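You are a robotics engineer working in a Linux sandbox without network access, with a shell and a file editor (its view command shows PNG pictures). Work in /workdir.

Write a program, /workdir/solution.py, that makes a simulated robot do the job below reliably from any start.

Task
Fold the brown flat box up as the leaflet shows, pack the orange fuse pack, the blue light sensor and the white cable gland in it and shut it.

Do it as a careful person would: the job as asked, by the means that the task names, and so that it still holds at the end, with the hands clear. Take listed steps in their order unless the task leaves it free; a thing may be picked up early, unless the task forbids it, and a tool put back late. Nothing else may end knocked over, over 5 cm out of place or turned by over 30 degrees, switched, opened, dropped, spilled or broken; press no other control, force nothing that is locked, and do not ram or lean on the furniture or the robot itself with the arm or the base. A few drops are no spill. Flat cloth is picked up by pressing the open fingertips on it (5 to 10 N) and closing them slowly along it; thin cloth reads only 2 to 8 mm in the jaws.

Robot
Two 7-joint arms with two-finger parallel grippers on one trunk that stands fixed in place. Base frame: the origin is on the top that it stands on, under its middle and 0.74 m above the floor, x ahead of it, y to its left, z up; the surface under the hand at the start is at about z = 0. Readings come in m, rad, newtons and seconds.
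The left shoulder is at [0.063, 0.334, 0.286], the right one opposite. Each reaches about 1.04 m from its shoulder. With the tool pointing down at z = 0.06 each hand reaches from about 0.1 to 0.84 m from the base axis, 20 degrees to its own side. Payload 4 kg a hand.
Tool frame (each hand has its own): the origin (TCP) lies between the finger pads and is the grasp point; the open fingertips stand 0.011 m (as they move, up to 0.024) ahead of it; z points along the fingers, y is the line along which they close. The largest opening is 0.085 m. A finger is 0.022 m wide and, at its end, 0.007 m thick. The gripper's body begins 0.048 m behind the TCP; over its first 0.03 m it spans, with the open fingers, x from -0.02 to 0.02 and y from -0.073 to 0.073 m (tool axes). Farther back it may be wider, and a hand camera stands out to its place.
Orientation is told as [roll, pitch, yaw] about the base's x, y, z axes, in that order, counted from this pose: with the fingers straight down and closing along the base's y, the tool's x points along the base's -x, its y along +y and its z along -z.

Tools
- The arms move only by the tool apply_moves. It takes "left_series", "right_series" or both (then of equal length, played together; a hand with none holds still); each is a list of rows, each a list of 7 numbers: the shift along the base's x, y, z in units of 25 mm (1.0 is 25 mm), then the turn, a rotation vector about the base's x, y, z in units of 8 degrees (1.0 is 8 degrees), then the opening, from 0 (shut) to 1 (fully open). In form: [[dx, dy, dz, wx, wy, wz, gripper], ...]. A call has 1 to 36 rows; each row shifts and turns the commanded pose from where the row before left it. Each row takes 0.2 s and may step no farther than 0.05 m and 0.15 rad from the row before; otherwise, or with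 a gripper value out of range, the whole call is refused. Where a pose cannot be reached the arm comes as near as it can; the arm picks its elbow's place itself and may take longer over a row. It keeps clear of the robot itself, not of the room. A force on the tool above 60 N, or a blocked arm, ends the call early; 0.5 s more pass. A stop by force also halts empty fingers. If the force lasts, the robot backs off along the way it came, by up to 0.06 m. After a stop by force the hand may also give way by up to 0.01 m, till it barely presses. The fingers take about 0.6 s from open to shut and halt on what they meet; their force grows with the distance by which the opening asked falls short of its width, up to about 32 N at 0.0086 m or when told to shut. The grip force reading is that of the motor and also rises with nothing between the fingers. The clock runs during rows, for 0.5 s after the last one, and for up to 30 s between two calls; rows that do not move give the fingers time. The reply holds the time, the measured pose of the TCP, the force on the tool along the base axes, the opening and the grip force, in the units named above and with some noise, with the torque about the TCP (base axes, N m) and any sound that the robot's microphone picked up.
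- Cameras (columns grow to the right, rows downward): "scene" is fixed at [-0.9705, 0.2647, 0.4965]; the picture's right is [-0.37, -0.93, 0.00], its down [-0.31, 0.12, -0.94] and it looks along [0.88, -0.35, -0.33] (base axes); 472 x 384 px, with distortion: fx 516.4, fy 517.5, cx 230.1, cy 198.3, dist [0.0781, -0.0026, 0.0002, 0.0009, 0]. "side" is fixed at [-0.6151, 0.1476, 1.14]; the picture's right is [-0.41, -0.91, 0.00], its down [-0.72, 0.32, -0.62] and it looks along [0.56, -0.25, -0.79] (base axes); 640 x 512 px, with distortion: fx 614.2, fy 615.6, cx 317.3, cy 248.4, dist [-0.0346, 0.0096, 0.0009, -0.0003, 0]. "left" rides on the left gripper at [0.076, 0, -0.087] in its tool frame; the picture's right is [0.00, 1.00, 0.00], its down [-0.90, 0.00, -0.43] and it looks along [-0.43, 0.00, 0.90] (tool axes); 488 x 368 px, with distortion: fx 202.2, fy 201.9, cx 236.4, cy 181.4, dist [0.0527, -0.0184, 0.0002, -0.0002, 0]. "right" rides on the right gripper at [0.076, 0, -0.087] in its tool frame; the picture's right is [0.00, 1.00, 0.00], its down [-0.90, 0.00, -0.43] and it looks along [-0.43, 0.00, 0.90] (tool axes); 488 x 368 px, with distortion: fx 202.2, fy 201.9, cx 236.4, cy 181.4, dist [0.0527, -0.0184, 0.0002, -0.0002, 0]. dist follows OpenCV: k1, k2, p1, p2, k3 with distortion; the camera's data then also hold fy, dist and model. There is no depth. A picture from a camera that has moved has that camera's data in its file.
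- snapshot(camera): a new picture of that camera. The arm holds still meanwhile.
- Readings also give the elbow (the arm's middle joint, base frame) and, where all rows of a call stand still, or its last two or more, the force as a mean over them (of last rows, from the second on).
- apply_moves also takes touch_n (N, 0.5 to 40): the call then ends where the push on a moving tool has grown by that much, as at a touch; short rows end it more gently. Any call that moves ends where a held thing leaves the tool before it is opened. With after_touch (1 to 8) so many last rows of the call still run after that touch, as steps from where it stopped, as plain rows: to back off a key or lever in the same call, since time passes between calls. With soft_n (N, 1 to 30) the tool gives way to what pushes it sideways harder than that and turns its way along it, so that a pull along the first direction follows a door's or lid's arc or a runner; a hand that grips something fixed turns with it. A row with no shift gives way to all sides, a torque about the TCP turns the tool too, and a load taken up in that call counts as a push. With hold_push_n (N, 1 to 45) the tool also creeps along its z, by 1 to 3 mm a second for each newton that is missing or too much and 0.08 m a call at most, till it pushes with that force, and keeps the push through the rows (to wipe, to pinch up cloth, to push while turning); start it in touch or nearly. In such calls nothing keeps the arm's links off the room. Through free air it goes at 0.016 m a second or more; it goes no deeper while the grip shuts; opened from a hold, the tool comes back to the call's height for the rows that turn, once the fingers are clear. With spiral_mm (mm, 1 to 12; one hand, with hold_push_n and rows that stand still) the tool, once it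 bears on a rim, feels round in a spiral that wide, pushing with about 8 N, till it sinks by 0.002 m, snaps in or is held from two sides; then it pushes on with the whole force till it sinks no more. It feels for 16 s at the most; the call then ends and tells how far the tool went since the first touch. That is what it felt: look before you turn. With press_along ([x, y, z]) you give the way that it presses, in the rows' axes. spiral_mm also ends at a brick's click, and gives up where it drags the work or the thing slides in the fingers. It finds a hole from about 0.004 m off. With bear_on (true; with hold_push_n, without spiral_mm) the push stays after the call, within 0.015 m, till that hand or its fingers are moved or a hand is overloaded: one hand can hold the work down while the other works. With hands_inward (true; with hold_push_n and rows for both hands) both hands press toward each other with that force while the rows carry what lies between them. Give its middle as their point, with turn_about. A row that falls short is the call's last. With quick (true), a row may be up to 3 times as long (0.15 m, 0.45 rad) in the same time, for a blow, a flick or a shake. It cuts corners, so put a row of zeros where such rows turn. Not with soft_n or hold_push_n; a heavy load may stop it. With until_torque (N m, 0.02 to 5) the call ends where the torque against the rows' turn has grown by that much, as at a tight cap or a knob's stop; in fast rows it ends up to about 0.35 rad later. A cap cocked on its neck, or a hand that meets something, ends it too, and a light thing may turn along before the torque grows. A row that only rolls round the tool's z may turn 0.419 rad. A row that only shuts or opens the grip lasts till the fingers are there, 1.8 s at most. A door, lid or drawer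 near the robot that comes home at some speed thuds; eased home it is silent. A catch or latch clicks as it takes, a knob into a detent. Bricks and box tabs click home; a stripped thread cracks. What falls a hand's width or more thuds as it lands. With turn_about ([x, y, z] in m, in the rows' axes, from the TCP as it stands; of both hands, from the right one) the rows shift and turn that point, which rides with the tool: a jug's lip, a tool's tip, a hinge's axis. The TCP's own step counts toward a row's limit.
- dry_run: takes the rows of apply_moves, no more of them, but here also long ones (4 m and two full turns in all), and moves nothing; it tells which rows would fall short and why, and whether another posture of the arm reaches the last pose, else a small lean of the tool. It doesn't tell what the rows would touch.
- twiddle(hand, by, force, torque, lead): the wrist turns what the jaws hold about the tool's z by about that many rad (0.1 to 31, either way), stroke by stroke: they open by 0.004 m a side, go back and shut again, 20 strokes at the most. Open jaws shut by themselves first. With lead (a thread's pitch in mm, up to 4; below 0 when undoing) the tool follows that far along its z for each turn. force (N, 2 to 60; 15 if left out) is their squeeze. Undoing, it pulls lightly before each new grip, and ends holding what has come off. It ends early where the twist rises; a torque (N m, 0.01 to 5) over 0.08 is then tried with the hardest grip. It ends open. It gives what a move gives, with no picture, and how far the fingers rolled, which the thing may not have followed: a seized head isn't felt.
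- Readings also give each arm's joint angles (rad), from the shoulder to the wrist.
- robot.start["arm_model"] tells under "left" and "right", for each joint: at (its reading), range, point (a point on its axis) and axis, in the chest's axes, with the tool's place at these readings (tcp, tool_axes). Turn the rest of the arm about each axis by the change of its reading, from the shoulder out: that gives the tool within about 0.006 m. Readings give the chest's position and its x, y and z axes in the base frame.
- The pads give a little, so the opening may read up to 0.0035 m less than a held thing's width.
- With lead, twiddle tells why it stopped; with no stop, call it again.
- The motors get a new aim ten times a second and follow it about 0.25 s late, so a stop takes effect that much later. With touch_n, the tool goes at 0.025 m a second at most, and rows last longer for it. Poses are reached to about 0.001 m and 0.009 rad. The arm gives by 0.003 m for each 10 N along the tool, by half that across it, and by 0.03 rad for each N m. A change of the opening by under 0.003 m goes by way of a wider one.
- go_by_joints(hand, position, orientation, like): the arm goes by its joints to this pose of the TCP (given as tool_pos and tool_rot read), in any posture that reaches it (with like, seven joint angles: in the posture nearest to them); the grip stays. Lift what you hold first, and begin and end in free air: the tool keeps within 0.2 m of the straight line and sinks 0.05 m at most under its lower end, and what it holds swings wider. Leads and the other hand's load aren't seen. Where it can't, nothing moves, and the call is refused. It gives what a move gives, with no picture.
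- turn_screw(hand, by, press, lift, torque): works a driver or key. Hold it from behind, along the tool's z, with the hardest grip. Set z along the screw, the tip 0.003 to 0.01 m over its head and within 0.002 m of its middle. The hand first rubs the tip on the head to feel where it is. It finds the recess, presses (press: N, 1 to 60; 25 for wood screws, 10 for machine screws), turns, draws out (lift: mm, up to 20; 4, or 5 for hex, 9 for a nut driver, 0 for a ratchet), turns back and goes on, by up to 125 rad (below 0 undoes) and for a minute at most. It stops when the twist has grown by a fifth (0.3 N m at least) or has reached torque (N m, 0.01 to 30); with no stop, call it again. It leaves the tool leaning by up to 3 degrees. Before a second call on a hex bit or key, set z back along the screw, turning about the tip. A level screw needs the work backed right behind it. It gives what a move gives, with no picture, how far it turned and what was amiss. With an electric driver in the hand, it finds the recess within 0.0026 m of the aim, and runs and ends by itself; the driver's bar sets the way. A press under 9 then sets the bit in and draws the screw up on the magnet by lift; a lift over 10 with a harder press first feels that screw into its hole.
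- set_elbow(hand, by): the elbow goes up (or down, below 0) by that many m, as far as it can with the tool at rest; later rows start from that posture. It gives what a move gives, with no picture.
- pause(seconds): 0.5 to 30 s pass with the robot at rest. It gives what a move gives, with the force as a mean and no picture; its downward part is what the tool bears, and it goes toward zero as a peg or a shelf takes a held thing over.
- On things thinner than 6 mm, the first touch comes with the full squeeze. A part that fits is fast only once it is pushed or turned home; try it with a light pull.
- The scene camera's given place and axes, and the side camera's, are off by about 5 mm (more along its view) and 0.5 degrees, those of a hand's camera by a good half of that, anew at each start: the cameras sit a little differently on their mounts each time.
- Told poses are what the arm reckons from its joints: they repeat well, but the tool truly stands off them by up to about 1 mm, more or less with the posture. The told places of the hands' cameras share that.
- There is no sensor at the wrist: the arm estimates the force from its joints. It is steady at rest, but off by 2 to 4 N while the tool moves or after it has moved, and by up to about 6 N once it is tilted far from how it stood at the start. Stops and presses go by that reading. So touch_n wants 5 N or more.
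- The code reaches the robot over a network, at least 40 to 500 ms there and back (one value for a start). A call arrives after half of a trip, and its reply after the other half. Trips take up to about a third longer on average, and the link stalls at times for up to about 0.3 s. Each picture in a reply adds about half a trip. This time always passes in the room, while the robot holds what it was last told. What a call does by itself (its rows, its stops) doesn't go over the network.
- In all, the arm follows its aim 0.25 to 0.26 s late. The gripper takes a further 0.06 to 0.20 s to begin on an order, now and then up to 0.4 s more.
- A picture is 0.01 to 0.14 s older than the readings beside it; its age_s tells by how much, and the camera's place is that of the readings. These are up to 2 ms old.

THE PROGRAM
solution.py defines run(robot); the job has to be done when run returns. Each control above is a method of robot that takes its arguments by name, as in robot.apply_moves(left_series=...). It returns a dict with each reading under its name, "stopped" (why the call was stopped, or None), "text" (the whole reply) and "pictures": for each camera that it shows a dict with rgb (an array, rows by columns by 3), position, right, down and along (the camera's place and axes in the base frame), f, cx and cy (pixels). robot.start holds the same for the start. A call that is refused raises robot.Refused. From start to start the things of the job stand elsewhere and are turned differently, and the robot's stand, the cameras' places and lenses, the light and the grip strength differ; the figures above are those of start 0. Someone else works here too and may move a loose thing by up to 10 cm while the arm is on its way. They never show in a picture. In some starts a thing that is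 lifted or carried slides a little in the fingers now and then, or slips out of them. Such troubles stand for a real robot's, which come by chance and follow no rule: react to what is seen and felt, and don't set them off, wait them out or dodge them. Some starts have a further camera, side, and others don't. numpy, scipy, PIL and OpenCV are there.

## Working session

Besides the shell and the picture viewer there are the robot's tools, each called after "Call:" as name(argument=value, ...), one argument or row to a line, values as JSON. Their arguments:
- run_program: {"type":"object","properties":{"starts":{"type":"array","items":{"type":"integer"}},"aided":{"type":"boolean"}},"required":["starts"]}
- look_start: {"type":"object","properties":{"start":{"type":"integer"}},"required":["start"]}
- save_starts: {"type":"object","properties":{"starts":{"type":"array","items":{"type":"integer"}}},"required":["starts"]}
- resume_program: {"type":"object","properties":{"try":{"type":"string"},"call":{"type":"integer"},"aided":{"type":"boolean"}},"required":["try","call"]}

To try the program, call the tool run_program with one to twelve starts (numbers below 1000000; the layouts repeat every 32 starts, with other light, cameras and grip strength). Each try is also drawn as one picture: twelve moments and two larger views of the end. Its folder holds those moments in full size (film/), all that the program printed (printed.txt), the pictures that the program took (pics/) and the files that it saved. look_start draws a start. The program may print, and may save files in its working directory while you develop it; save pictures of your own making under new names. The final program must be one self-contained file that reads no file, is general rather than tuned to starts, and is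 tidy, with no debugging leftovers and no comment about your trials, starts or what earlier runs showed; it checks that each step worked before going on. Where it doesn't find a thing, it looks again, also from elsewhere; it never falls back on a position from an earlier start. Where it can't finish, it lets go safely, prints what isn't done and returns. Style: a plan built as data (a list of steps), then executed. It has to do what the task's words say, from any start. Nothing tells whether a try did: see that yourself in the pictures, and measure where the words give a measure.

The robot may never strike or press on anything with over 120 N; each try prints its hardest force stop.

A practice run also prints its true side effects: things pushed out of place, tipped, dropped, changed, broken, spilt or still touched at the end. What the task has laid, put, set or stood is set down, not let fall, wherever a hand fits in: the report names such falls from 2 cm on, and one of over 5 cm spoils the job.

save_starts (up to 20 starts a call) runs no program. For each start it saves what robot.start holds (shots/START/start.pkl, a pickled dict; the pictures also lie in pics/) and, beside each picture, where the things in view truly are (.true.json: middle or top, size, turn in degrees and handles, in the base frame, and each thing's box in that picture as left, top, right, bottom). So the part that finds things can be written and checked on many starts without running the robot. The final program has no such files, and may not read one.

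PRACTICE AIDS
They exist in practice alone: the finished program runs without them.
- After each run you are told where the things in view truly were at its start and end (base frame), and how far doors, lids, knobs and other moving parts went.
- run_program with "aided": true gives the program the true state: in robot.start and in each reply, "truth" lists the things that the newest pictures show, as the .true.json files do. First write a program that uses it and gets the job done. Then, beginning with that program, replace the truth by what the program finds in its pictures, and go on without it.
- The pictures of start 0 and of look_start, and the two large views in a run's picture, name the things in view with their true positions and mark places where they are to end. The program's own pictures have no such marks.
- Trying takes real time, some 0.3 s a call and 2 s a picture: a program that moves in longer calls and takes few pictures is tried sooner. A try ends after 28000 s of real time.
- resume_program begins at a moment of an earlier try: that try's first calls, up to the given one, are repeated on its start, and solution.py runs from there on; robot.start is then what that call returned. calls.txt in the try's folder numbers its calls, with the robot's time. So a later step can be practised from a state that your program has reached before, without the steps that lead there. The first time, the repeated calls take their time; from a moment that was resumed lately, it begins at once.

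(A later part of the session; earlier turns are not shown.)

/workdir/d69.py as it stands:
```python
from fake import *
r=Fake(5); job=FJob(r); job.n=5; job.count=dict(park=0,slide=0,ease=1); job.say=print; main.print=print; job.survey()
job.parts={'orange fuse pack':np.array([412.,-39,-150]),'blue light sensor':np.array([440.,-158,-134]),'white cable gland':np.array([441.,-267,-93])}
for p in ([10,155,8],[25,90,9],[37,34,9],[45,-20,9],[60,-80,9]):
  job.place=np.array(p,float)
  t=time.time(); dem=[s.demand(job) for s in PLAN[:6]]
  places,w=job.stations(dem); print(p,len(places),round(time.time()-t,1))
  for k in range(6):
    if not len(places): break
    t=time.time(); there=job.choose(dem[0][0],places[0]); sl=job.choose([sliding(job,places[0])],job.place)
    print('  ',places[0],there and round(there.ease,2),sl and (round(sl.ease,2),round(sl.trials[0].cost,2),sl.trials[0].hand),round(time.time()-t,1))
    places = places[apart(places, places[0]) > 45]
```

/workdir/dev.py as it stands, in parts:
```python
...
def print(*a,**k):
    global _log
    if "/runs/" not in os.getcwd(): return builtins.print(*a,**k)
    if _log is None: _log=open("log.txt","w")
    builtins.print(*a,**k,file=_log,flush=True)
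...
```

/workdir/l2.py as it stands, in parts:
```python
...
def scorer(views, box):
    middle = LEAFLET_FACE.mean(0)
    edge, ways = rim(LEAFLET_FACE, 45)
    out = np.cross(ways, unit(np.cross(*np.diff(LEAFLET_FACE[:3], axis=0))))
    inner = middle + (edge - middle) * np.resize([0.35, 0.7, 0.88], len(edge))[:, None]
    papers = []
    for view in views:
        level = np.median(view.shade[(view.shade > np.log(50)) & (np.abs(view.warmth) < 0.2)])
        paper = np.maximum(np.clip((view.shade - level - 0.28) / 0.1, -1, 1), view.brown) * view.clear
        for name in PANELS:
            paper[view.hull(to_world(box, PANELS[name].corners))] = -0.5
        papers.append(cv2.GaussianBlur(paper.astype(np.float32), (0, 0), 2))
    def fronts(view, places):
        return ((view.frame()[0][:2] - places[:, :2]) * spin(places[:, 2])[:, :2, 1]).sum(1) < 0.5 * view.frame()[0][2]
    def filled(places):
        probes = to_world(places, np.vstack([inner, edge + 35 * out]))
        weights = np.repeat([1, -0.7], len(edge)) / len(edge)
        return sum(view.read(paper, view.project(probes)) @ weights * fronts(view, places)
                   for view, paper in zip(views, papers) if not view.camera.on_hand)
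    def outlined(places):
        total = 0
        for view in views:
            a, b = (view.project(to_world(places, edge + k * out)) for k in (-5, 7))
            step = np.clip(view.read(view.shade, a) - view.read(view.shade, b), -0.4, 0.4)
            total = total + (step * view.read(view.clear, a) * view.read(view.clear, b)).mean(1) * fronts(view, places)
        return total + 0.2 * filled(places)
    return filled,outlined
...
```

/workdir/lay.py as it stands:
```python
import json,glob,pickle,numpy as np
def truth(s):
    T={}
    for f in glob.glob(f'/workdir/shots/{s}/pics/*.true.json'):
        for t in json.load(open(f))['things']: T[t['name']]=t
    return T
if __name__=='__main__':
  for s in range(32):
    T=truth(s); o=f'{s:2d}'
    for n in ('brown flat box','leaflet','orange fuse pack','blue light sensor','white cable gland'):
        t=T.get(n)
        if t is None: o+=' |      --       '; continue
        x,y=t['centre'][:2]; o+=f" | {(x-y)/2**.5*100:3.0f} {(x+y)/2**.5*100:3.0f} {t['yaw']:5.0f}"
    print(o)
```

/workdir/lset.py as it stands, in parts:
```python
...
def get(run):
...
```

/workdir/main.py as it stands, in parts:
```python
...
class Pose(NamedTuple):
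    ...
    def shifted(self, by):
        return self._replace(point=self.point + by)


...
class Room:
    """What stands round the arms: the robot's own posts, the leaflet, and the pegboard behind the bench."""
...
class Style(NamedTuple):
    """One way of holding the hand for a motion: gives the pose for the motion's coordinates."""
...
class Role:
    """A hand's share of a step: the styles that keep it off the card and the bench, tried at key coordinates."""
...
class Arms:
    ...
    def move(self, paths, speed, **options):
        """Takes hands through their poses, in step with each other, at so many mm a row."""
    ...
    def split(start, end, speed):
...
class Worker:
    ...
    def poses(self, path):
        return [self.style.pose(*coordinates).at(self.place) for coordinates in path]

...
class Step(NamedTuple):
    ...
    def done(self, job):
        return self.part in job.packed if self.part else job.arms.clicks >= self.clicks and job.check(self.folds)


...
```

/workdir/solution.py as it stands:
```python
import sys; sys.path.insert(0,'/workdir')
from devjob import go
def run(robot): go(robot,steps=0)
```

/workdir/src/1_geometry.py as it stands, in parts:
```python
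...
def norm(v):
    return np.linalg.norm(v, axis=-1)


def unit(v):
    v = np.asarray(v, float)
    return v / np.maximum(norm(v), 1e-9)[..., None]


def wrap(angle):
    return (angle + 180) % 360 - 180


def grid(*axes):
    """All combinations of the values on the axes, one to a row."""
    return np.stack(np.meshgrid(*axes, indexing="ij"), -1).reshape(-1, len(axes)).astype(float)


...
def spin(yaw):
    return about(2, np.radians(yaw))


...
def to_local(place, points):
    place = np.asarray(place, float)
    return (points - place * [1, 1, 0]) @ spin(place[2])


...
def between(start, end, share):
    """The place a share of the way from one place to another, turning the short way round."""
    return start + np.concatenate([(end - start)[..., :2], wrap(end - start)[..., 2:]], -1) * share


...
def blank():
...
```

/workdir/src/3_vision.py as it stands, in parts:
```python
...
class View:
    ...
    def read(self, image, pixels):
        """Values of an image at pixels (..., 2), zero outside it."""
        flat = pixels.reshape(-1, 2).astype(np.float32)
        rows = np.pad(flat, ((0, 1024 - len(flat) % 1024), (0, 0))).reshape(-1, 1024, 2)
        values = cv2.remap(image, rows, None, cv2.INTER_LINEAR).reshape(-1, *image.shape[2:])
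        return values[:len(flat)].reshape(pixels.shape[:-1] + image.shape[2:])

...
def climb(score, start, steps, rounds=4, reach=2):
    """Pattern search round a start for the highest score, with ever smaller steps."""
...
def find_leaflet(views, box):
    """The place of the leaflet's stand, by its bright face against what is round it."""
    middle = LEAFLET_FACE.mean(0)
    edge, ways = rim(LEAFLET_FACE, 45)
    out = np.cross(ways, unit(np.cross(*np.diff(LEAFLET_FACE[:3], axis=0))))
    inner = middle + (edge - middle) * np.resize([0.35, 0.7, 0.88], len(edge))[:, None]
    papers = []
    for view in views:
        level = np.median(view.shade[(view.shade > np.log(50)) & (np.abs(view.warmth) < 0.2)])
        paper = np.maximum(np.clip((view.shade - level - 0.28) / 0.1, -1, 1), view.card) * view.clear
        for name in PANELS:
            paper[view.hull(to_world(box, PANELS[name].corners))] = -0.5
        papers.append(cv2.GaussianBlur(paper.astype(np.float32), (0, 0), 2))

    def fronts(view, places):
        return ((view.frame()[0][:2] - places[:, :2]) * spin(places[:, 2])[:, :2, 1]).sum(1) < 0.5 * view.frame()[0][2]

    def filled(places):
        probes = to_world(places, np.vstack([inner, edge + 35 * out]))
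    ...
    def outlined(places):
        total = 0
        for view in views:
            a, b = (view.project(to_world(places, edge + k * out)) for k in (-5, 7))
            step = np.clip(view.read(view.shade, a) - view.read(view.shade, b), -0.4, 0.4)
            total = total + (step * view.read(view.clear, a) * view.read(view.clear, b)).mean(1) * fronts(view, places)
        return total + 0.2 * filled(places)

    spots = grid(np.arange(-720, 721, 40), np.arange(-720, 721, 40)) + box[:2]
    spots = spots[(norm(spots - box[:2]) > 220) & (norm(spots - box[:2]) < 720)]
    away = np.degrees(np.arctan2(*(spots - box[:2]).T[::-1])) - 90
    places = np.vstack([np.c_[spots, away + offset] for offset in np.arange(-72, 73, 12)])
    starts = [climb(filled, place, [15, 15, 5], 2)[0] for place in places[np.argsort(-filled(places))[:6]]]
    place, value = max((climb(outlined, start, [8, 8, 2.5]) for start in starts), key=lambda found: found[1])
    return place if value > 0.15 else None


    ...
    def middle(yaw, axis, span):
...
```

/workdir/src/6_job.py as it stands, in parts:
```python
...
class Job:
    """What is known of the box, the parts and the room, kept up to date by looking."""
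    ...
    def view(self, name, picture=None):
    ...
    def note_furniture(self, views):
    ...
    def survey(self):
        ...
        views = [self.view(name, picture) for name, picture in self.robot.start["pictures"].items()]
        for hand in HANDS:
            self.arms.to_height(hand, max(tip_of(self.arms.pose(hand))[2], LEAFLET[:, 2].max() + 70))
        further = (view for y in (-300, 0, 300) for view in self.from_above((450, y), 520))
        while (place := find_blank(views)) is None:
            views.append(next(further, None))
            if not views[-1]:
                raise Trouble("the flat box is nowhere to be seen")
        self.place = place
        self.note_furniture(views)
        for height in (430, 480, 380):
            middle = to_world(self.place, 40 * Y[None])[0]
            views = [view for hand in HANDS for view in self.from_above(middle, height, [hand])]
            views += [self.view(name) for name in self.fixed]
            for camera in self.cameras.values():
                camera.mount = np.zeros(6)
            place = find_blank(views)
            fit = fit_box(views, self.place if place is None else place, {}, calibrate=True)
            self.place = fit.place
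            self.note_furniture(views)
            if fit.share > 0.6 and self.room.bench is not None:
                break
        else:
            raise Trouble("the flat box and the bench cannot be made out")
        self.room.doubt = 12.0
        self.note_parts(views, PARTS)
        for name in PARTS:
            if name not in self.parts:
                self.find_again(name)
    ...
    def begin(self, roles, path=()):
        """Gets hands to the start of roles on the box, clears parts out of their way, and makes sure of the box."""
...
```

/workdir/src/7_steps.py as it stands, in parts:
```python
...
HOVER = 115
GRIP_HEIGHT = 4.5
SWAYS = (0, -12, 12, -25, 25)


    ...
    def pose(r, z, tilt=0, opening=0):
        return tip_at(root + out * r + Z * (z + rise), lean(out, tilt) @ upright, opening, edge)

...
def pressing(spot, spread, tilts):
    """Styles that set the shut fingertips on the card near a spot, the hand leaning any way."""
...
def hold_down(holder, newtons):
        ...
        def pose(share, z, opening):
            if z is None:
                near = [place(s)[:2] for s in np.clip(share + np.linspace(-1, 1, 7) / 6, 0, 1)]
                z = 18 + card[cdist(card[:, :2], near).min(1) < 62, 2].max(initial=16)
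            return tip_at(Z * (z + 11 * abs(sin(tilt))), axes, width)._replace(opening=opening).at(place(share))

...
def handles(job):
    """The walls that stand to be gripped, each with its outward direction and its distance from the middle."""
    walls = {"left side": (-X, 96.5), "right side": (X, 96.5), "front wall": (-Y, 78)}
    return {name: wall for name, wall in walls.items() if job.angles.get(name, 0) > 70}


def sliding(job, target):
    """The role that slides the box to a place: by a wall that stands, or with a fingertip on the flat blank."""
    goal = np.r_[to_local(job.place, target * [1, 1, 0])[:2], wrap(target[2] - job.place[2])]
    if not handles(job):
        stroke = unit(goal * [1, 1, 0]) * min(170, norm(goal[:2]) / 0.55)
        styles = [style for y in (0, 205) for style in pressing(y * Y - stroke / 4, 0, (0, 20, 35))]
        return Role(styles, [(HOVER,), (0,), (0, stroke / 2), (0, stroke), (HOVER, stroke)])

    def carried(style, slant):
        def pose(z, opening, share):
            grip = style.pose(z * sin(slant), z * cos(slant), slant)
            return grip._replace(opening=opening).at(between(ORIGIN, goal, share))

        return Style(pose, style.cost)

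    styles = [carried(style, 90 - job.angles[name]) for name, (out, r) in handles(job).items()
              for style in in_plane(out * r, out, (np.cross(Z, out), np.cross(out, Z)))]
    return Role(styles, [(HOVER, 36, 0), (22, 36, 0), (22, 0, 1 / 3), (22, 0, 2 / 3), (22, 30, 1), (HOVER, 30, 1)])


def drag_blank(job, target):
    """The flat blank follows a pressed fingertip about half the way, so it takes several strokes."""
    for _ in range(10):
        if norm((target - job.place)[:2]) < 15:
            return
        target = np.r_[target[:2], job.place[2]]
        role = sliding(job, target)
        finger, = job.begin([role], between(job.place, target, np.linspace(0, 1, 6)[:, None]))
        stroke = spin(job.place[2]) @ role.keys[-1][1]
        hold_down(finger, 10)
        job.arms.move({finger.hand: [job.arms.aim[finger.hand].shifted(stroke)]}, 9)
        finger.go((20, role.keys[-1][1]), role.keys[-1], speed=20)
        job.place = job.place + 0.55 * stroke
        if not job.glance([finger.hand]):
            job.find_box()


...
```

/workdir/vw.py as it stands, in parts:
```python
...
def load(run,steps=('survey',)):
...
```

```bash
cd /workdir && python3 - <<'E'
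def sub(f,a,b):
    s=open(f).read(); assert s.count(a)==1,(f,a,s.count(a)); open(f,'w').write(s.replace(a,b))
sub('src/7_steps.py','''def sliding(job, target):
    """The role that slides the box to a place: by a wall that stands, or with a fingertip on the flat blank."""
    goal = np.r_[to_local(job.place, target * [1, 1, 0])[:2], wrap(target[2] - job.place[2])]
    if not handles(job):
        stroke = unit(goal * [1, 1, 0]) * min(170, norm(goal[:2]) / 0.55)
        styles = [style for y in (0, 205) for style in pressing(y * Y - stroke / 4, 0, (0, 20, 35))]
        return Role(styles, [(HOVER,), (0,), (0, stroke / 2), (0, stroke), (HOVER, stroke)])
''','''def stroking(shift):
    """The role of drawing the flat blank along with a fingertip, best on a line through its middle."""
    way, full = unit(shift), min(170, norm(shift) / FOLLOWS)

    def stroked(style, stroke, cost):
        return Style(lambda z, share=0: style.pose(z, share * stroke), style.cost + cost)

    styles = [stroked(style, length * way, abs(np.cross(spot - 70 * Y, way)[2]) / 400 + (full - length) / 300)
              for spot in grid((-70, 0, 70), (-120, 0, 205), [0]) for length in {full, min(full, 90)}
              for style in pressing(spot - way * length / 4, 0, (0, 20, 35))]
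    return Role(styles, [(HOVER,), (0,), (0, 0.5), (0, 1), (HOVER, 1)])


def sliding(job, target):
    """The role that slides the box to a place: by a wall that stands, or with a fingertip on the flat blank."""
    goal = np.r_[to_local(job.place, target * [1, 1, 0])[:2], wrap(target[2] - job.place[2])]
    if not handles(job):
        return stroking(goal * [1, 1, 0])
''')
sub('src/7_steps.py','''    """The flat blank follows a pressed fingertip about half the way, so it takes several strokes."""
    for _ in range(10):''','''    """The flat blank follows a pressed fingertip only part of the way, so it takes several strokes."""
    for _ in range(10):''')
sub('src/7_steps.py','''        role = sliding(job, target)
        finger, = job.begin([role], between(job.place, target, np.linspace(0, 1, 6)[:, None]))
        stroke = spin(job.place[2]) @ role.keys[-1][1]
        hold_down(finger, 10)
        job.arms.move({finger.hand: [job.arms.aim[finger.hand].shifted(stroke)]}, 9)
        finger.go((20, role.keys[-1][1]), role.keys[-1], speed=20)
        job.place = job.place + 0.55 * stroke
''','''        finger, = job.begin([sliding(job, target)], between(job.place, target, np.linspace(0, 1, 6)[:, None]))
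        start, end = finger.poses([(0, 0), (0, 1)])
        hold_down(finger, 10)
        job.arms.move({finger.hand: [job.arms.aim[finger.hand].shifted(end.point - start.point)]}, 9)
        finger.go((20, 1), (HOVER, 1), speed=20)
        job.place = job.place + FOLLOWS * (end.point - start.point)
''')
sub('src/7_steps.py','GRIP_HEIGHT = 4.5\n','GRIP_HEIGHT = 4.5\nFOLLOWS = 0.55\n')
# furniture from all views
sub('src/3_vision.py','''    place, value = max((climb(outlined, start, [8, 8, 2.5]) for start in starts), key=lambda found: found[1])
    return''','''    place, _ = max((climb(outlined, start, [8, 8, 2.5]) for start in starts), key=lambda found: found[1])
    near = place + grid(np.arange(-126, 127, 9), np.arange(-54, 55, 9), np.arange(-12, 13, 3)) @ spin(-place[2])
    place, value = climb(outlined, near[np.argmax(outlined(near))], [4, 4, 1.5], 3)
    return''')
sub('src/3_vision.py','view.card) * view.clear\n        for name in PANELS','view.brown) * view.clear\n        for name in PANELS')
sub('src/6_job.py','''        self.place = place
        self.note_furniture(views)
        for height''','''        self.place, earlier = place, views
        self.note_furniture(earlier)
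        for height''')
sub('src/6_job.py','''            self.place = fit.place
            self.note_furniture(views)
''','''            self.place, earlier = fit.place, earlier + views
            self.note_furniture(earlier)
''')
E
./build; python3 d69.py; cat > l3.py <<'E'
from lset import *
np.set_printoptions(precision=0,suppress=True)
C=pickle.load(open('lset.pkl','rb')); done=set()
for run in reversed(list(C)):
    s=run.split('start')[1]
    if s in done and s!='86': continue
    done.add(s); A,B,R=get(run); job=Job.__new__(Job); job.room=Room()
    e=lambda l,k: np.r_[to_local(R[k],l*[1,1,0])[:2],wrap(l[2]-R[k][2])]
    job.place=C[run]['p0']; job.note_furniture(A); a=e(job.room.leaflet,'leaflet'),e(job.room.bench,'bench')
    for v in A: v.camera.mount=C[run]['mounts'][v.rec['name']]
    job.place=C[run]['p']; job.note_furniture(A+B)
    print(run,*a,'|',e(job.room.leaflet,'leaflet'),e(job.room.bench,'bench'),flush=True)
E
time python3 l3.py
```

```text
[10, 155, 8] 10 0.3
   [  40. -145.    8.] 0.2 (np.float64(0.91), np.float64(0.39), 'left') 1.2
   [  70. -205.    8.] 0.28 (np.float64(0.93), np.float64(0.41), 'right') 1.1
   [ 10. 515.   8.] None (np.float64(0.99), np.float64(0.5), 'left') 1.1
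   [ -20. -115.    8.] 0.08 (np.float64(0.94), np.float64(0.49), 'left') 1.1
   [  10. -205.    8.] 0.24 (np.float64(0.99), np.float64(0.55), 'left') 1.2
[25, 90, 9] 8 0.1
   [  55. -150.    9.] 0.39 (np.float64(0.91), np.float64(0.33), 'left') 1.2
   [  -5. -150.    9.] 0.36 (np.float64(1.0), np.float64(0.44), 'left') 1.2
   [  55. -210.    9.] 0.24 (np.float64(0.98), np.float64(0.4), 'left') 1.2
   [ -5. 510.   9.] None (np.float64(1.0), np.float64(0.44), 'left') 1.2
[37, 34, 9] 9 0.1
   [  37. -146.    9.] 0.18 (np.float64(1.0), np.float64(0.39), 'left') 1.3
   [  67. -206.    9.] 0.32 (np.float64(1.0), np.float64(0.33), 'left') 1.2
   [  7. 514.   9.] None (np.float64(1.0), np.float64(0.36), 'left') 1.2
[45, -20, 9] 10 0.1
   [  45. -140.    9.] 0.25 (np.float64(1.0), np.float64(0.34), 'left') 1.2
   [  45. -200.    9.] 0.35 (np.float64(1.0), np.float64(0.34), 'left') 1.3
   [ -15. -140.    9.] 0.21 (np.float64(1.0), np.float64(0.44), 'left') 1.2
[60, -80, 9] 12 0.1
   [  60. -140.    9.] 0.32 (np.float64(1.0), np.float64(0.24), 'right') 1.3
   [   0. -170.    9.] 0.69 (np.float64(1.0), np.float64(0.38), 'left') 1.2
   [  60. -200.    9.] 0.38 (np.float64(1.0), np.float64(0.34), 'left') 1.3
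   [  0. 520.   9.] None (np.float64(1.0), np.float64(0.32), 'left') 1.2
069_start86 [19. -3.  0.] [4. 3. 0.] | [18. -8.  0.] [ 4.  5. -0.]
070_start86 [19. -3.  0.] [4. 3. 0.] | [17. -8.  0.] [ 4.  5. -0.]
070_start72 [-4. 13. -1.] [-3.  3. -0.] | [-1.  3.  0.] [ 8. -1. -0.]
070_start69 [-8.  0. -0.] [ 1. -1. -0.] | [-3.  3. -0.] [4. 5. 0.]
066_start63 [ 4. -2. -0.] [24.  0.  1.] | [ 6.  2. -0.] [20. -4.  1.]
066_start46 [12. -5. -0.] [15. -3. -0.] | [-1.  1.  0.] [ 8. -2.  1.]
066_start44 [-6. -1. -0.] [ 2.  3. -0.] | [-0.  0. -1.] [ 7.  7. -0.]
066_start43 [-1. -3. -1.] [-29. -23.   4.] | [ 4.  0. -1.] [-33.  -0.  -0.]
066_start42 [ 37.  53. -13.] [-3. 10.  0.] | [-1.  0.  0.] [-1. 19.  1.]
066_start41 [-1. -3. -1.] [-9. -3. -0.] | [-2.  1. -1.] [-2.  3. -0.]
066_start39 [-9. 14. -0.] [-11.   5.   0.] | [-4.  2.  0.] [-9.  0.  1.]
066_start38 [-5.  5.  2.] [ 8. 10. -0.] | [ 1.  2. -0.] [ 5.  6. -0.]
066_start35 [-6. 14. -2.] [-8. -0. -1.] | [-0.  2. -0.] [ 2. -6. -0.]
066_start32 [-3. -3.  1.] [-73.   2.  -0.] | [0. 1. 0.] [-73.   3.   1.]
066_start21 [ 1.  1. -0.] [ 0. -3. -0.] | [-21. -24.  -2.] [-4. -7.  0.]
066_start2 [1. 3. 0.] [ 0.  2. -1.] | [1. 2. 0.] [-1.  4. -1.]
063_start8 [24. 35.  0.] [-5. -3.  0.] | [4. 3. 0.] [-28.   2.  -0.]
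063_start5 [-3.  3.  0.] [ 0.  1. -0.] | [-3.  1.  0.] [-3.  2. -0.]
063_start4 [-5.  1. -0.] [0. 0. 0.] | [-5.  1. -0.] [3. 1. 1.]
063_start22 [ 2. -1.  0.] [-3.  2. -0.] | [19. -7.  1.] [8. 2. 0.]
063_start19 [ 1.  0. -0.] [ 1. -1.  0.] | [1. 1. 0.] [3. 1. 1.]
063_start16 [-7. -3.  0.] [2. 4. 0.] | [-4.  3.  0.] [-0. 12. -0.]
063_start13 [-6. -3.  1.] [-3.  1.  1.] | [1. 0. 1.] [6. 2. 0.]
063_start1 [-5. -1. -0.] [-0.  2.  1.] | [-1.  2.  0.] [ 4. 10.  0.]
057_start7 [-12.  10.  -1.] [ 1. -3. -0.] | [-3.  1. -0.] [-10.   3.   0.]
057_start31 [1. 0. 0.] [0. 0. 0.] | [ 3. -0. -0.] [20. -7.  1.]
057_start3 [-2.  7.  2.] [ 1.  2. -0.] | [-4.  2.  1.] [-0. -6.  0.]
057_start10 [-2. -3.  1.] [-1.  3. -0.] | [1. 0. 0.] [ 2. 16.  1.]
051_start9 [-21.  -1.  -0.] [-3.  4. -1.] | [-3.  1. -0.] [-4.  1.  1.]
050_start20 [ 1.  0. -1.] [ 1. -2. -0.] | [-1.  1. -0.] [ 2. -4.  1.]
049_start23 [-0.  1.  0.] [0. 1. 0.] | [-3.  2.  0.] [7. 1. 1.]
049_start14 [-2.  3.  2.] [ 0. -0.  0.] | [0. 1. 0.] [12.  1.  0.]
real	1m38.977s
user	1m57.282s
sys	0m5.279s
```

```bash
cd /workdir && awk 'length>120' main.py; python3 unused.py; cp main.py main_071.py; printf "import sys; sys.path.insert(0,'/workdir')\nfrom devjob import go\ndef run(robot): go(robot)\n" > solution.py; (python3 fake.py 5 8 21 & python3 fake.py 22 31 0; wait)
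```

```text
unused def run
22 OK {'park': 3, 'slide': 3, 'ease': np.float64(0.43)} {'joint': 16, 'room': 26, 'arms': 14} t=888 cpu=52
5 OK {'park': 7, 'slide': 7, 'ease': np.float64(0.28)} {'joint': 12, 'room': 13, 'arms': 19} t=1132 cpu=69
31 OK {'park': 2, 'slide': 2, 'ease': np.float64(0.56)} {'joint': 7, 'room': 40, 'arms': 12} t=811 cpu=65
8 OK {'park': 3, 'slide': 8, 'ease': np.float64(0.16)} {'joint': 9, 'room': 14, 'arms': 5} t=1012 cpu=78
0 OK {'park': 3, 'slide': 5, 'ease': np.float64(0.92)} {'joint': 21, 'room': 36, 'arms': 11} t=868 cpu=95
21 OK {'park': 1, 'slide': 4, 'ease': np.float64(0.34)} {'joint': 14, 'room': 24, 'arms': 9} t=801 cpu=66
```

Call:
run_program(
  starts=[101,133,104,136,117,149,118,150,127,159,89,90],
  aided=true,
)

```text
start 101: the program ran to its end; ended at 1739 s after 780 calls; force stops 0; side effects: none; picture: runs/071_start101/film.png
truly, at the start (base frame, m): brown flat box middle [0.01, 0.155, 0.002], turned 8.0 degrees; orange fuse pack middle [0.175, -0.063, 0.009], turned -150.0 degrees; brown flat box inside top [0.01, 0.156, 0.003], turned 8.0 degrees; blue light sensor middle [0.013, -0.137, 0.009], turned -140.0 degrees; white cable gland middle [0.098, -0.168, 0.01], turned -98.0 degrees; leaflet middle [0.328, 0.31, 0.133], turned -89.0 degrees; brown flat box right front ear middle [0.146, 0.065, 0.002], turned to -0.0 degrees (shut 90.0, open 0.0); brown flat box right side middle [0.131, 0.171, 0.002], turned to 0.0 degrees (shut 90.0, open 0.0)
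truly, at the end (base frame, m): brown flat box middle [0.422, -0.222, 0.002], turned 169.0 degrees; orange fuse pack middle [0.465, -0.224, 0.012], turned -11.0 degrees; brown flat box inside top [0.422, -0.224, 0.003], turned 169.0 degrees; blue light sensor middle [0.374, -0.201, 0.012], turned 168.0 degrees; white cable gland middle [0.411, -0.261, 0.013], turned -101.0 degrees; brown flat box wall top middle [0.438, -0.145, 0.053], turned to 86.6 degrees (shut 90.0, open 0.0); brown flat box front wall middle [0.438, -0.142, 0.027], turned to 89.4 degrees (shut 90.0, open 0.0); brown flat box inner wall middle [0.437, -0.149, 0.028], turned to 92.6 degrees (shut 90.0, open 0.0); brown flat box lid flap middle [0.436, -0.154, 0.03], turned to 86.7 degrees (shut 90.0, open 0.0); brown flat box right front ear middle [0.372, -0.132, 0.027], turned to 89.6 degrees (shut 90.0, open 0.0); brown flat box left front ear middle [0.504, -0.159, 0.027], turned to 89.6 degrees (shut 90.0, open 0.0); brown flat box lid middle [0.421, -0.229, 0.052], turned to 93.0 degrees (shut 90.0, open 0.0); brown flat box right lid wing middle [0.335, -0.209, 0.032], turned to 99.8 degrees (shut 90.0, open 0.0); brown flat box left lid wing middle [0.51, -0.244, 0.032], turned to 96.5 degrees (shut 90.0, open 0.0); brown flat box right side middle [0.328, -0.204, 0.027], turned to 90.6 degrees (shut 90.0, open 0.0); brown flat box left side middle [0.517, -0.241, 0.027], turned to 89.6 degrees (shut 90.0, open 0.0)
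truly, parts that move: brown flat box right front ear turns from 90 (shut) to 0 (open) degrees: -0 at the start, -65.8 to 151.9 on the way, 89.6 at the end; brown flat box right side turns from 90 (shut) to 0 (open) degrees: 0 at the start, 0 to 158.8 on the way, 90.6 at the end; brown flat box back wall turns from 90 (shut) to 0 (open) degrees: -0 at the start, -0.1 to 90.6 on the way, 87.6 at the end; brown flat box front wall turns from 90 (shut) to 0 (open) degrees: -0 at the start, -0.2 to 90.8 on the way, 89.4 at the end; brown flat box left side turns from 90 (shut) to 0 (open) degrees: 0 at the start, 0 to 150.4 on the way, 89.6 at the end; brown flat box right back ear turns from 90 (shut) to 0 (open) degrees: 0 at the start, -66 to 159.1 on the way, 89.5 at the end; brown flat box wall top turns from 90 (shut) to 0 (open) degrees: -0 at the start, -0 to 98.4 on the way, 86.6 at the end; brown flat box left back ear turns from 90 (shut) to 0 (open) degrees: 0 at the start, -35.5 to 148.6 on the way, 89.4 at the end
turn the right back ear in: stopped in row 8 (right hand): the force on the tool changed by as much as was asked; the commanded pose now lies on the row's line, as far along as the tool got
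turn the right back ear in: not yet as it should be
turn the right back ear in: stopped in row 8 (right hand): the force on the tool changed by as much as was asked; the commanded pose now lies on the row's line, as far along as the tool got
turn the right back ear in: not yet as it should be
turn the right back ear in: stopped in row 8 (right hand): the force on the tool changed by as much as was asked; the commanded pose now lies on the row's line, as far along as the tool got
turn the right back ear in: not yet as it should be
turn the right back ear in: stopped in row 8 (right hand): the force on the tool changed by as much as was asked; the commanded pose now lies on the row's line, as far along as the tool got
turn the right back ear in: not yet as it should be
turn the right back ear in: stopped in row 7 (right hand): the force on the tool changed by as much as was asked; the commanded pose now lies on the row's line, as far along as the tool got
turn the right back ear in: not yet as it should be
turn the right back ear in: stopped in row 7 (right hand): the force on the tool changed by as much as was asked; the commanded pose now lies on the row's line, as far along as the tool got
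turn the right back ear in: not yet as it should be
crease the front wall: not yet as it should be

start 133: the program ran to its end; ended at 1289 s after 565 calls; force stops 0; side effects: none; picture: runs/071_start133/film.png
truly, at the start (base frame, m): brown flat box middle [0.01, 0.155, 0.002], turned 8.0 degrees; orange fuse pack middle [0.175, -0.063, 0.009], turned -150.0 degrees; brown flat box inside top [0.01, 0.156, 0.003], turned 8.0 degrees; blue light sensor middle [0.013, -0.137, 0.009], turned -140.0 degrees; white cable gland middle [0.098, -0.168, 0.01], turned -98.0 degrees; leaflet middle [0.328, 0.309, 0.133], turned -89.0 degrees
truly, at the end (base frame, m): brown flat box middle [0.359, -0.298, 0.002], turned 22.0 degrees; orange fuse pack middle [0.328, -0.317, 0.012], turned -158.0 degrees; blue light sensor middle [0.396, -0.29, 0.012], turned -158.0 degrees; white cable gland middle [0.346, -0.264, 0.013], turned -68.0 degrees; brown flat box wall top middle [0.389, -0.371, 0.053], turned to 88.9 degrees (shut 90.0, open 0.0); brown flat box front wall middle [0.39, -0.374, 0.027], turned to 89.4 degrees (shut 90.0, open 0.0); brown flat box inner wall middle [0.387, -0.367, 0.028], turned to 90.3 degrees (shut 90.0, open 0.0); brown flat box lid flap middle [0.386, -0.363, 0.025], turned to 85.0 degrees (shut 90.0, open 0.0); brown flat box lid middle [0.357, -0.291, 0.049], turned to 94.7 degrees (shut 90.0, open 0.0); brown flat box back wall middle [0.329, -0.221, 0.027], turned to 87.7 degrees (shut 90.0, open 0.0); brown flat box left front ear middle [0.326, -0.395, 0.027], turned to 89.6 degrees (shut 90.0, open 0.0); brown flat box right front ear middle [0.451, -0.345, 0.027], turned to 89.6 degrees (shut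 90.0, open 0.0); brown flat box left back ear middle [0.267, -0.25, 0.027], turned to 89.5 degrees (shut 90.0, open 0.0); brown flat box right lid wing middle [0.44, -0.26, 0.03], turned to 99.0 degrees (shut 90.0, open 0.0); brown flat box left lid wing middle [0.275, -0.326, 0.03], turned to 98.9 degrees (shut 90.0, open 0.0); brown flat box right side middle [0.449, -0.262, 0.027], turned to 90.0 degrees (shut 90.0, open 0.0)
truly, parts that move: brown flat box back wall turns from 90 (shut) to 0 (open) degrees: -0 at the start, -0.3 to 90.5 on the way, 87.7 at the end; brown flat box left side turns from 90 (shut) to 0 (open) degrees: 0 at the start, 0 to 151.6 on the way, 89.7 at the end; brown flat box right side turns from 90 (shut) to 0 (open) degrees: 0 at the start, 0 to 157.4 on the way, 90 at the end; brown flat box front wall turns from 90 (shut) to 0 (open) degrees: -0 at the start, -0.6 to 90.9 on the way, 89.4 at the end; brown flat box left back ear turns from 90 (shut) to 0 (open) degrees: 0 at the start, -39.6 to 144.4 on the way, 89.5 at the end; brown flat box wall top turns from 90 (shut) to 0 (open) degrees: -0 at the start, -0 to 98.1 on the way, 88.9 at the end; brown flat box left front ear turns from 90 (shut) to 0 (open) degrees: -0 at the start, -39.3 to 153.7 on the way, 89.6 at the end; brown flat box right front ear turns from 90 (shut) to 0 (open) degrees: -0 at the start, -60.1 to 155.2 on the way, 89.6 at the end

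start 104: the program ran to its end; ended at 1075 s after 495 calls; force stops 0; side effects: none; picture: runs/071_start104/film.png
truly, at the start (base frame, m): brown flat box middle [0.162, -0.143, 0.002], turned -178.0 degrees; orange fuse pack middle [0.08, 0.179, 0.009], turned -92.0 degrees; brown flat box inside top [0.162, -0.145, 0.003], turned -178.0 degrees; blue light sensor middle [0.202, 0.117, 0.009], turned 72.0 degrees; white cable gland middle [0.012, 0.103, 0.01], turned 70.0 degrees; brown flat box left back ear middle [0.287, -0.246, 0.002], turned to 0.0 degrees (shut 90.0, open 0.0); brown flat box left front ear middle [0.281, -0.032, 0.002], turned to -0.0 degrees (shut 90.0, open 0.0); brown flat box left lid wing middle [0.279, -0.352, 0.002], turned to 0.0 degrees (shut 90.0, open 0.0); brown flat box left side middle [0.284, -0.14, 0.002], turned to -0.0 degrees (shut 90.0, open 0.0); brown flat box inner wall middle [0.157, 0.022, 0.002], turned to -0.0 degrees (shut 90.0, open 0.0); brown flat box wall top middle [0.158, -0.007, 0.002], turned to -0.0 degrees (shut 90.0, open 0.0); brown flat box front wall middle [0.159, -0.036, 0.002], turned to -0.0 degrees (shut 90.0, open 0.0)
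truly, at the end (base frame, m): brown flat box middle [0.155, 0.141, 0.002], turned -161.0 degrees; orange fuse pack middle [0.192, 0.157, 0.012], turned 19.0 degrees; brown flat box inside top [0.155, 0.139, 0.003], turned -161.0 degrees; blue light sensor middle [0.114, 0.129, 0.012], turned -162.0 degrees; white cable gland middle [0.169, 0.099, 0.013], turned -72.0 degrees; brown flat box wall top middle [0.129, 0.215, 0.053], turned to 88.5 degrees (shut 90.0, open 0.0); brown flat box right lid wing middle [0.129, -0.055, 0.094], turned to 99.9 degrees (shut 90.0, open 0.0); brown flat box right side middle [0.064, 0.109, 0.027], turned to 89.8 degrees (shut 90.0, open 0.0); brown flat box right back ear middle [0.117, 0.043, 0.027], turned to 86.3 degrees (shut 90.0, open 0.0); brown flat box inner wall middle [0.131, 0.211, 0.028], turned to 90.7 degrees (shut 90.0, open 0.0); brown flat box front wall middle [0.128, 0.218, 0.027], turned to 89.4 degrees (shut 90.0, open 0.0); brown flat box lid middle [0.215, -0.035, 0.076], turned to -0.6 degrees (shut 90.0, open 0.0); brown flat box right front ear middle [0.066, 0.193, 0.027], turned to 89.6 degrees (shut 90.0, open 0.0); brown flat box left lid wing middle [0.297, 0.003, 0.094], turned to 98.5 degrees (shut 90.0, open 0.0); brown flat box left back ear middle [0.246, 0.087, 0.027], turned to 85.4 degrees (shut 90.0, open 0.0); brown flat box left side middle [0.247, 0.172, 0.027], turned to 89.2 degrees (shut 90.0, open 0.0)
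truly, parts that move: brown flat box left back ear turns from 90 (shut) to 0 (open) degrees: 0 at the start, -40.5 to 148 on the way, 85.4 at the end; brown flat box left front ear turns from 90 (shut) to 0 (open) degrees: -0 at the start, -40.1 to 147.4 on the way, 89.6 at the end; brown flat box left lid wing turns from 90 (shut) to 0 (open) degrees: 0 at the start, 0 to 168 on the way, 98.5 at the end; brown flat box left side turns from 90 (shut) to 0 (open) degrees: -0 at the start, -0 to 151.9 on the way, 89.2 at the end; brown flat box inner wall turns from 90 (shut) to 0 (open) degrees: -0 at the start, -0 to 108.4 on the way, 90.7 at the end; brown flat box wall top turns from 90 (shut) to 0 (open) degrees: -0 at the start, -0 to 98.3 on the way, 88.5 at the end; brown flat box front wall turns from 90 (shut) to 0 (open) degrees: -0 at the start, -0.1 to 90.8 on the way, 89.4 at the end; brown flat box back wall turns from 90 (shut) to 0 (open) degrees: -0 at the start, -0.4 to 90.5 on the way, 36 at the end
shut the lid: the hands do not reach the work
shut the lid: not yet as it should be
shut the lid: the hands do not reach the work
shut the lid: not yet as it should be
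shut the lid: the hands do not reach the work
shut the lid: not yet as it should be
shut the lid: the hands do not reach the work
shut the lid: not yet as it should be
shut the lid: the hands do not reach the work
shut the lid: not yet as it should be
shut the lid: the hands do not reach the work
shut the lid: not yet as it should be
shut the lid: the hands do not reach the work
shut the lid: not yet as it should be
shut the lid: the hands do not reach the work
shut the lid: not yet as it should be
GAVE UP at shut the lid

start 136: the program ran to its end; ended at 1112 s after 499 calls; force stops 0; side effects: none; picture: runs/071_start136/film.png
truly, at the start (base frame, m): brown flat box middle [0.162, -0.143, 0.002], turned -178.0 degrees; orange fuse pack middle [0.08, 0.179, 0.009], turned -92.0 degrees; brown flat box inside top [0.162, -0.145, 0.003], turned -178.0 degrees; blue light sensor middle [0.202, 0.117, 0.009], turned 72.0 degrees; white cable gland middle [0.012, 0.103, 0.01], turned 70.0 degrees; brown flat box left back ear middle [0.287, -0.246, 0.002], turned to 0.0 degrees (shut 90.0, open 0.0); brown flat box left side middle [0.284, -0.14, 0.002], turned to -0.0 degrees (shut 90.0, open 0.0); brown flat box left lid wing middle [0.279, -0.352, 0.002], turned to 0.0 degrees (shut 90.0, open 0.0); brown flat box left front ear middle [0.281, -0.032, 0.002], turned to -0.0 degrees (shut 90.0, open 0.0); brown flat box inner wall middle [0.157, 0.022, 0.002], turned to -0.0 degrees (shut 90.0, open 0.0); brown flat box back wall middle [0.165, -0.25, 0.002], turned to -0.0 degrees (shut 90.0, open 0.0); brown flat box wall top middle [0.158, -0.007, 0.002], turned to -0.0 degrees (shut 90.0, open 0.0)
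truly, at the end (base frame, m): brown flat box middle [0.085, 0.145, 0.002], turned -110.0 degrees; orange fuse pack middle [0.098, 0.188, 0.012], turned -110.0 degrees; brown flat box inside top [0.087, 0.145, 0.003], turned -110.0 degrees; blue light sensor middle [0.068, 0.114, 0.012], turned 70.0 degrees; brown flat box wall top middle [0.011, 0.172, 0.053], turned to 89.9 degrees (shut 90.0, open 0.0); brown flat box front wall middle [0.008, 0.173, 0.027], turned to 89.4 degrees (shut 90.0, open 0.0); brown flat box inner wall middle [0.015, 0.171, 0.027], turned to 89.3 degrees (shut 90.0, open 0.0); brown flat box lid middle [0.091, 0.143, 0.049], turned to 93.4 degrees (shut 90.0, open 0.0); brown flat box lid flap middle [0.019, 0.169, 0.025], turned to 86.6 degrees (shut 90.0, open 0.0); brown flat box back wall middle [0.162, 0.117, 0.027], turned to 89.1 degrees (shut 90.0, open 0.0); brown flat box right front ear middle [-0.011, 0.109, 0.027], turned to 89.6 degrees (shut 90.0, open 0.0); brown flat box left front ear middle [0.035, 0.235, 0.027], turned to 89.6 degrees (shut 90.0, open 0.0); brown flat box right back ear middle [0.136, 0.054, 0.027], turned to 89.5 degrees (shut 90.0, open 0.0); brown flat box left back ear middle [0.182, 0.183, 0.027], turned to 90.4 degrees (shut 90.0, open 0.0); brown flat box right lid wing middle [0.058, 0.061, 0.03], turned to 99.6 degrees (shut 90.0, open 0.0); brown flat box left lid wing middle [0.119, 0.228, 0.03], turned to 98.2 degrees (shut 90.0, open 0.0)
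truly, parts that move: brown flat box left back ear turns from 90 (shut) to 0 (open) degrees: 0 at the start, -45.4 to 155.4 on the way, 90.4 at the end; brown flat box left side turns from 90 (shut) to 0 (open) degrees: -0 at the start, -0 to 153.2 on the way, 89.2 at the end; brown flat box left lid wing turns from 90 (shut) to 0 (open) degrees: 0 at the start, 0 to 167.6 on the way, 98.2 at the end; brown flat box left front ear turns from 90 (shut) to 0 (open) degrees: -0 at the start, -45.1 to 149.4 on the way, 89.6 at the end; brown flat box inner wall turns from 90 (shut) to 0 (open) degrees: -0 at the start, -0 to 106.8 on the way, 89.3 at the end; brown flat box back wall turns from 90 (shut) to 0 (open) degrees: -0 at the start, -0.4 to 90.5 on the way, 89.1 at the end; brown flat box wall top turns from 90 (shut) to 0 (open) degrees: -0 at the start, -0 to 98.3 on the way, 89.9 at the end; brown flat box right back ear turns from 90 (shut) to 0 (open) degrees: 0 at the start, -34.3 to 150.2 on the way, 89.5 at the end

start 117: the program ran to its end; ended at 1061 s after 424 calls; force stops 0; side effects: none; picture: runs/071_start117/film.png
truly, at the start (base frame, m): brown flat box middle [0.184, -0.015, 0.002], turned -177.0 degrees; orange fuse pack middle [0.264, 0.251, 0.009], turned -97.0 degrees; brown flat box inside top [0.184, -0.017, 0.003], turned -177.0 degrees; blue light sensor middle [0.311, 0.338, 0.009], turned -70.0 degrees; white cable gland middle [0.159, 0.192, 0.01], turned 142.0 degrees; brown flat box left side middle [0.306, -0.008, 0.002], turned to 0.0 degrees (shut 90.0, open 0.0); brown flat box left front ear middle [0.299, 0.1, 0.002], turned to -0.0 degrees (shut 90.0, open 0.0); brown flat box left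 back ear middle [0.312, -0.114, 0.002], turned to 0.0 degrees (shut 90.0, open 0.0); brown flat box front wall middle [0.177, 0.092, 0.002], turned to -0.0 degrees (shut 90.0, open 0.0); brown flat box wall top middle [0.176, 0.121, 0.002], turned to -0.0 degrees (shut 90.0, open 0.0); brown flat box inner wall middle [0.174, 0.149, 0.002], turned to -0.0 degrees (shut 90.0, open 0.0); brown flat box back wall middle [0.19, -0.122, 0.002], turned to -0.0 degrees (shut 90.0, open 0.0); brown flat box left lid wing middle [0.308, -0.22, 0.002], turned to 0.0 degrees (shut 90.0, open 0.0); brown flat box lid middle [0.196, -0.224, 0.002], turned to 0.0 degrees (shut 90.0, open 0.0); brown flat box right side middle [0.062, -0.022, 0.002], turned to 0.0 degrees (shut 90.0, open 0.0); brown flat box right front ear middle [0.056, 0.085, 0.002], turned to -0.0 degrees (shut 90.0, open 0.0)
truly, at the end (base frame, m): brown flat box middle [0.265, -0.496, 0.002], turned 159.0 degrees; orange fuse pack middle [0.308, -0.509, 0.012], turned 158.0 degrees; blue light sensor middle [0.233, -0.475, 0.012], turned -23.0 degrees; white cable gland middle [0.249, -0.537, 0.013], turned 68.0 degrees; brown flat box wall top middle [0.294, -0.422, 0.052], turned to 91.8 degrees (shut 90.0, open 0.0); brown flat box front wall middle [0.295, -0.419, 0.027], turned to 89.4 degrees (shut 90.0, open 0.0); brown flat box lid middle [0.263, -0.502, 0.05], turned to 94.1 degrees (shut 90.0, open 0.0); brown flat box inner wall middle [0.293, -0.426, 0.027], turned to 87.4 degrees (shut 90.0, open 0.0); brown flat box lid flap middle [0.291, -0.43, 0.027], turned to 85.6 degrees (shut 90.0, open 0.0); brown flat box back wall middle [0.235, -0.572, 0.027], turned to 87.7 degrees (shut 90.0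, open 0.0); brown flat box left front ear middle [0.357, -0.447, 0.027], turned to 89.6 degrees (shut 90.0, open 0.0); brown flat box right front ear middle [0.232, -0.398, 0.027], turned to 89.6 degrees (shut 90.0, open 0.0); brown flat box right back ear middle [0.173, -0.544, 0.027], turned to 89.5 degrees (shut 90.0, open 0.0); brown flat box left back ear middle [0.3, -0.593, 0.027], turned to 89.5 degrees (shut 90.0, open 0.0); brown flat box right lid wing middle [0.181, -0.467, 0.031], turned to 99.2 degrees (shut 90.0, open 0.0); brown flat box left lid wing middle [0.347, -0.532, 0.031], turned to 98.6 degrees (shut 90.0, open 0.0)
truly, parts that move: brown flat box left side turns from 90 (shut) to 0 (open) degrees: 0 at the start, 0 to 150.7 on the way, 89.3 at the end; brown flat box left front ear turns from 90 (shut) to 0 (open) degrees: -0 at the start, -36.1 to 147 on the way, 89.6 at the end; brown flat box left back ear turns from 90 (shut) to 0 (open) degrees: 0 at the start, -36.5 to 148.7 on the way, 89.5 at the end; brown flat box front wall turns from 90 (shut) to 0 (open) degrees: -0 at the start, -0.1 to 90.7 on the way, 89.4 at the end; brown flat box wall top turns from 90 (shut) to 0 (open) degrees: -0 at the start, -0 to 98.3 on the way, 91.8 at the end; brown flat box inner wall turns from 90 (shut) to 0 (open) degrees: -0 at the start, -0 to 107.8 on the way, 87.4 at the end; brown flat box back wall turns from 90 (shut) to 0 (open) degrees: -0 at the start, -0.2 to 90.5 on the way, 87.7 at the end; brown flat box left lid wing turns from 90 (shut) to 0 (open) degrees: 0 at the start, 0 to 167.5 on the way, 98.6 at the end
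moving the white cable gland: stopped in row 17 (left hand): the held thing left the tool; the commanded pose is now the measured one

start 149: the program ran to its end; ended at 682 s after 245 calls; force stops 0; side effects: kit box on the floor; kit sensor on the floor; kit sensor was dropped, not set down; picture: runs/071_start149/film.png
truly, at the start (base frame, m): brown flat box middle [0.184, -0.015, 0.002], turned -177.0 degrees; orange fuse pack middle [0.264, 0.251, 0.009], turned -97.0 degrees; brown flat box inside top [0.184, -0.017, 0.003], turned -177.0 degrees; blue light sensor middle [0.311, 0.338, 0.009], turned -70.0 degrees; white cable gland middle [0.159, 0.192, 0.01], turned 142.0 degrees; brown flat box left side middle [0.306, -0.008, 0.002], turned to 0.0 degrees (shut 90.0, open 0.0); brown flat box left front ear middle [0.299, 0.1, 0.002], turned to -0.0 degrees (shut 90.0, open 0.0); brown flat box left back ear middle [0.312, -0.114, 0.002], turned to 0.0 degrees (shut 90.0, open 0.0); brown flat box front wall middle [0.177, 0.092, 0.002], turned to -0.0 degrees (shut 90.0, open 0.0); brown flat box back wall middle [0.19, -0.122, 0.002], turned to -0.0 degrees (shut 90.0, open 0.0); brown flat box left lid wing middle [0.308, -0.22, 0.002], turned to 0.0 degrees (shut 90.0, open 0.0); brown flat box wall top middle [0.176, 0.121, 0.002], turned to -0.0 degrees (shut 90.0, open 0.0); brown flat box inner wall middle [0.174, 0.149, 0.002], turned to -0.0 degrees (shut 90.0, open 0.0); brown flat box lid middle [0.196, -0.224, 0.002], turned to 0.0 degrees (shut 90.0, open 0.0); brown flat box right side middle [0.062, -0.022, 0.002], turned to 0.0 degrees (shut 90.0, open 0.0); brown flat box right front ear middle [0.056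, 0.085, 0.002], turned to -0.0 degrees (shut 90.0, open 0.0)
truly, at the end (base frame, m): brown flat box middle [0.846, 0.033, -0.738], turned 45.0 degrees; orange fuse pack middle [0.328, 0.47, 0.009], turned -97.0 degrees; brown flat box inside top [0.847, 0.032, -0.74], turned 45.0 degrees; blue light sensor middle [0.651, 0.516, -0.722], turned -179.0 degrees; white cable gland middle [0.231, 0.405, 0.01], turned 142.0 degrees
truly, parts that move: brown flat box left side turns from 90 (shut) to 0 (open) degrees: 0 at the start, 0 to 0.3 on the way, 0.2 at the end; brown flat box left front ear turns from 90 (shut) to 0 (open) degrees: -0 at the start, -0 to -0 on the way, -0 at the end; brown flat box left back ear turns from 90 (shut) to 0 (open) degrees: 0 at the start, 0 to 0.3 on the way, 0.3 at the end; brown flat box front wall turns from 90 (shut) to 0 (open) degrees: -0 at the start, -0 to -0 on the way, 0 at the end; brown flat box back wall turns from 90 (shut) to 0 (open) degrees: -0 at the start, -0 to 0.1 on the way, 0 at the end; brown flat box left lid wing turns from 90 (shut) to 0 (open) degrees: 0 at the start, 0 to 0.1 on the way, 0.1 at the end; brown flat box wall top turns from 90 (shut) to 0 (open) degrees: -0 at the start, -0 to -0 on the way, 0 at the end; brown flat box inner wall turns from 90 (shut) to 0 (open) degrees: -0 at the start, -0 to -0 on the way, 0 at the end
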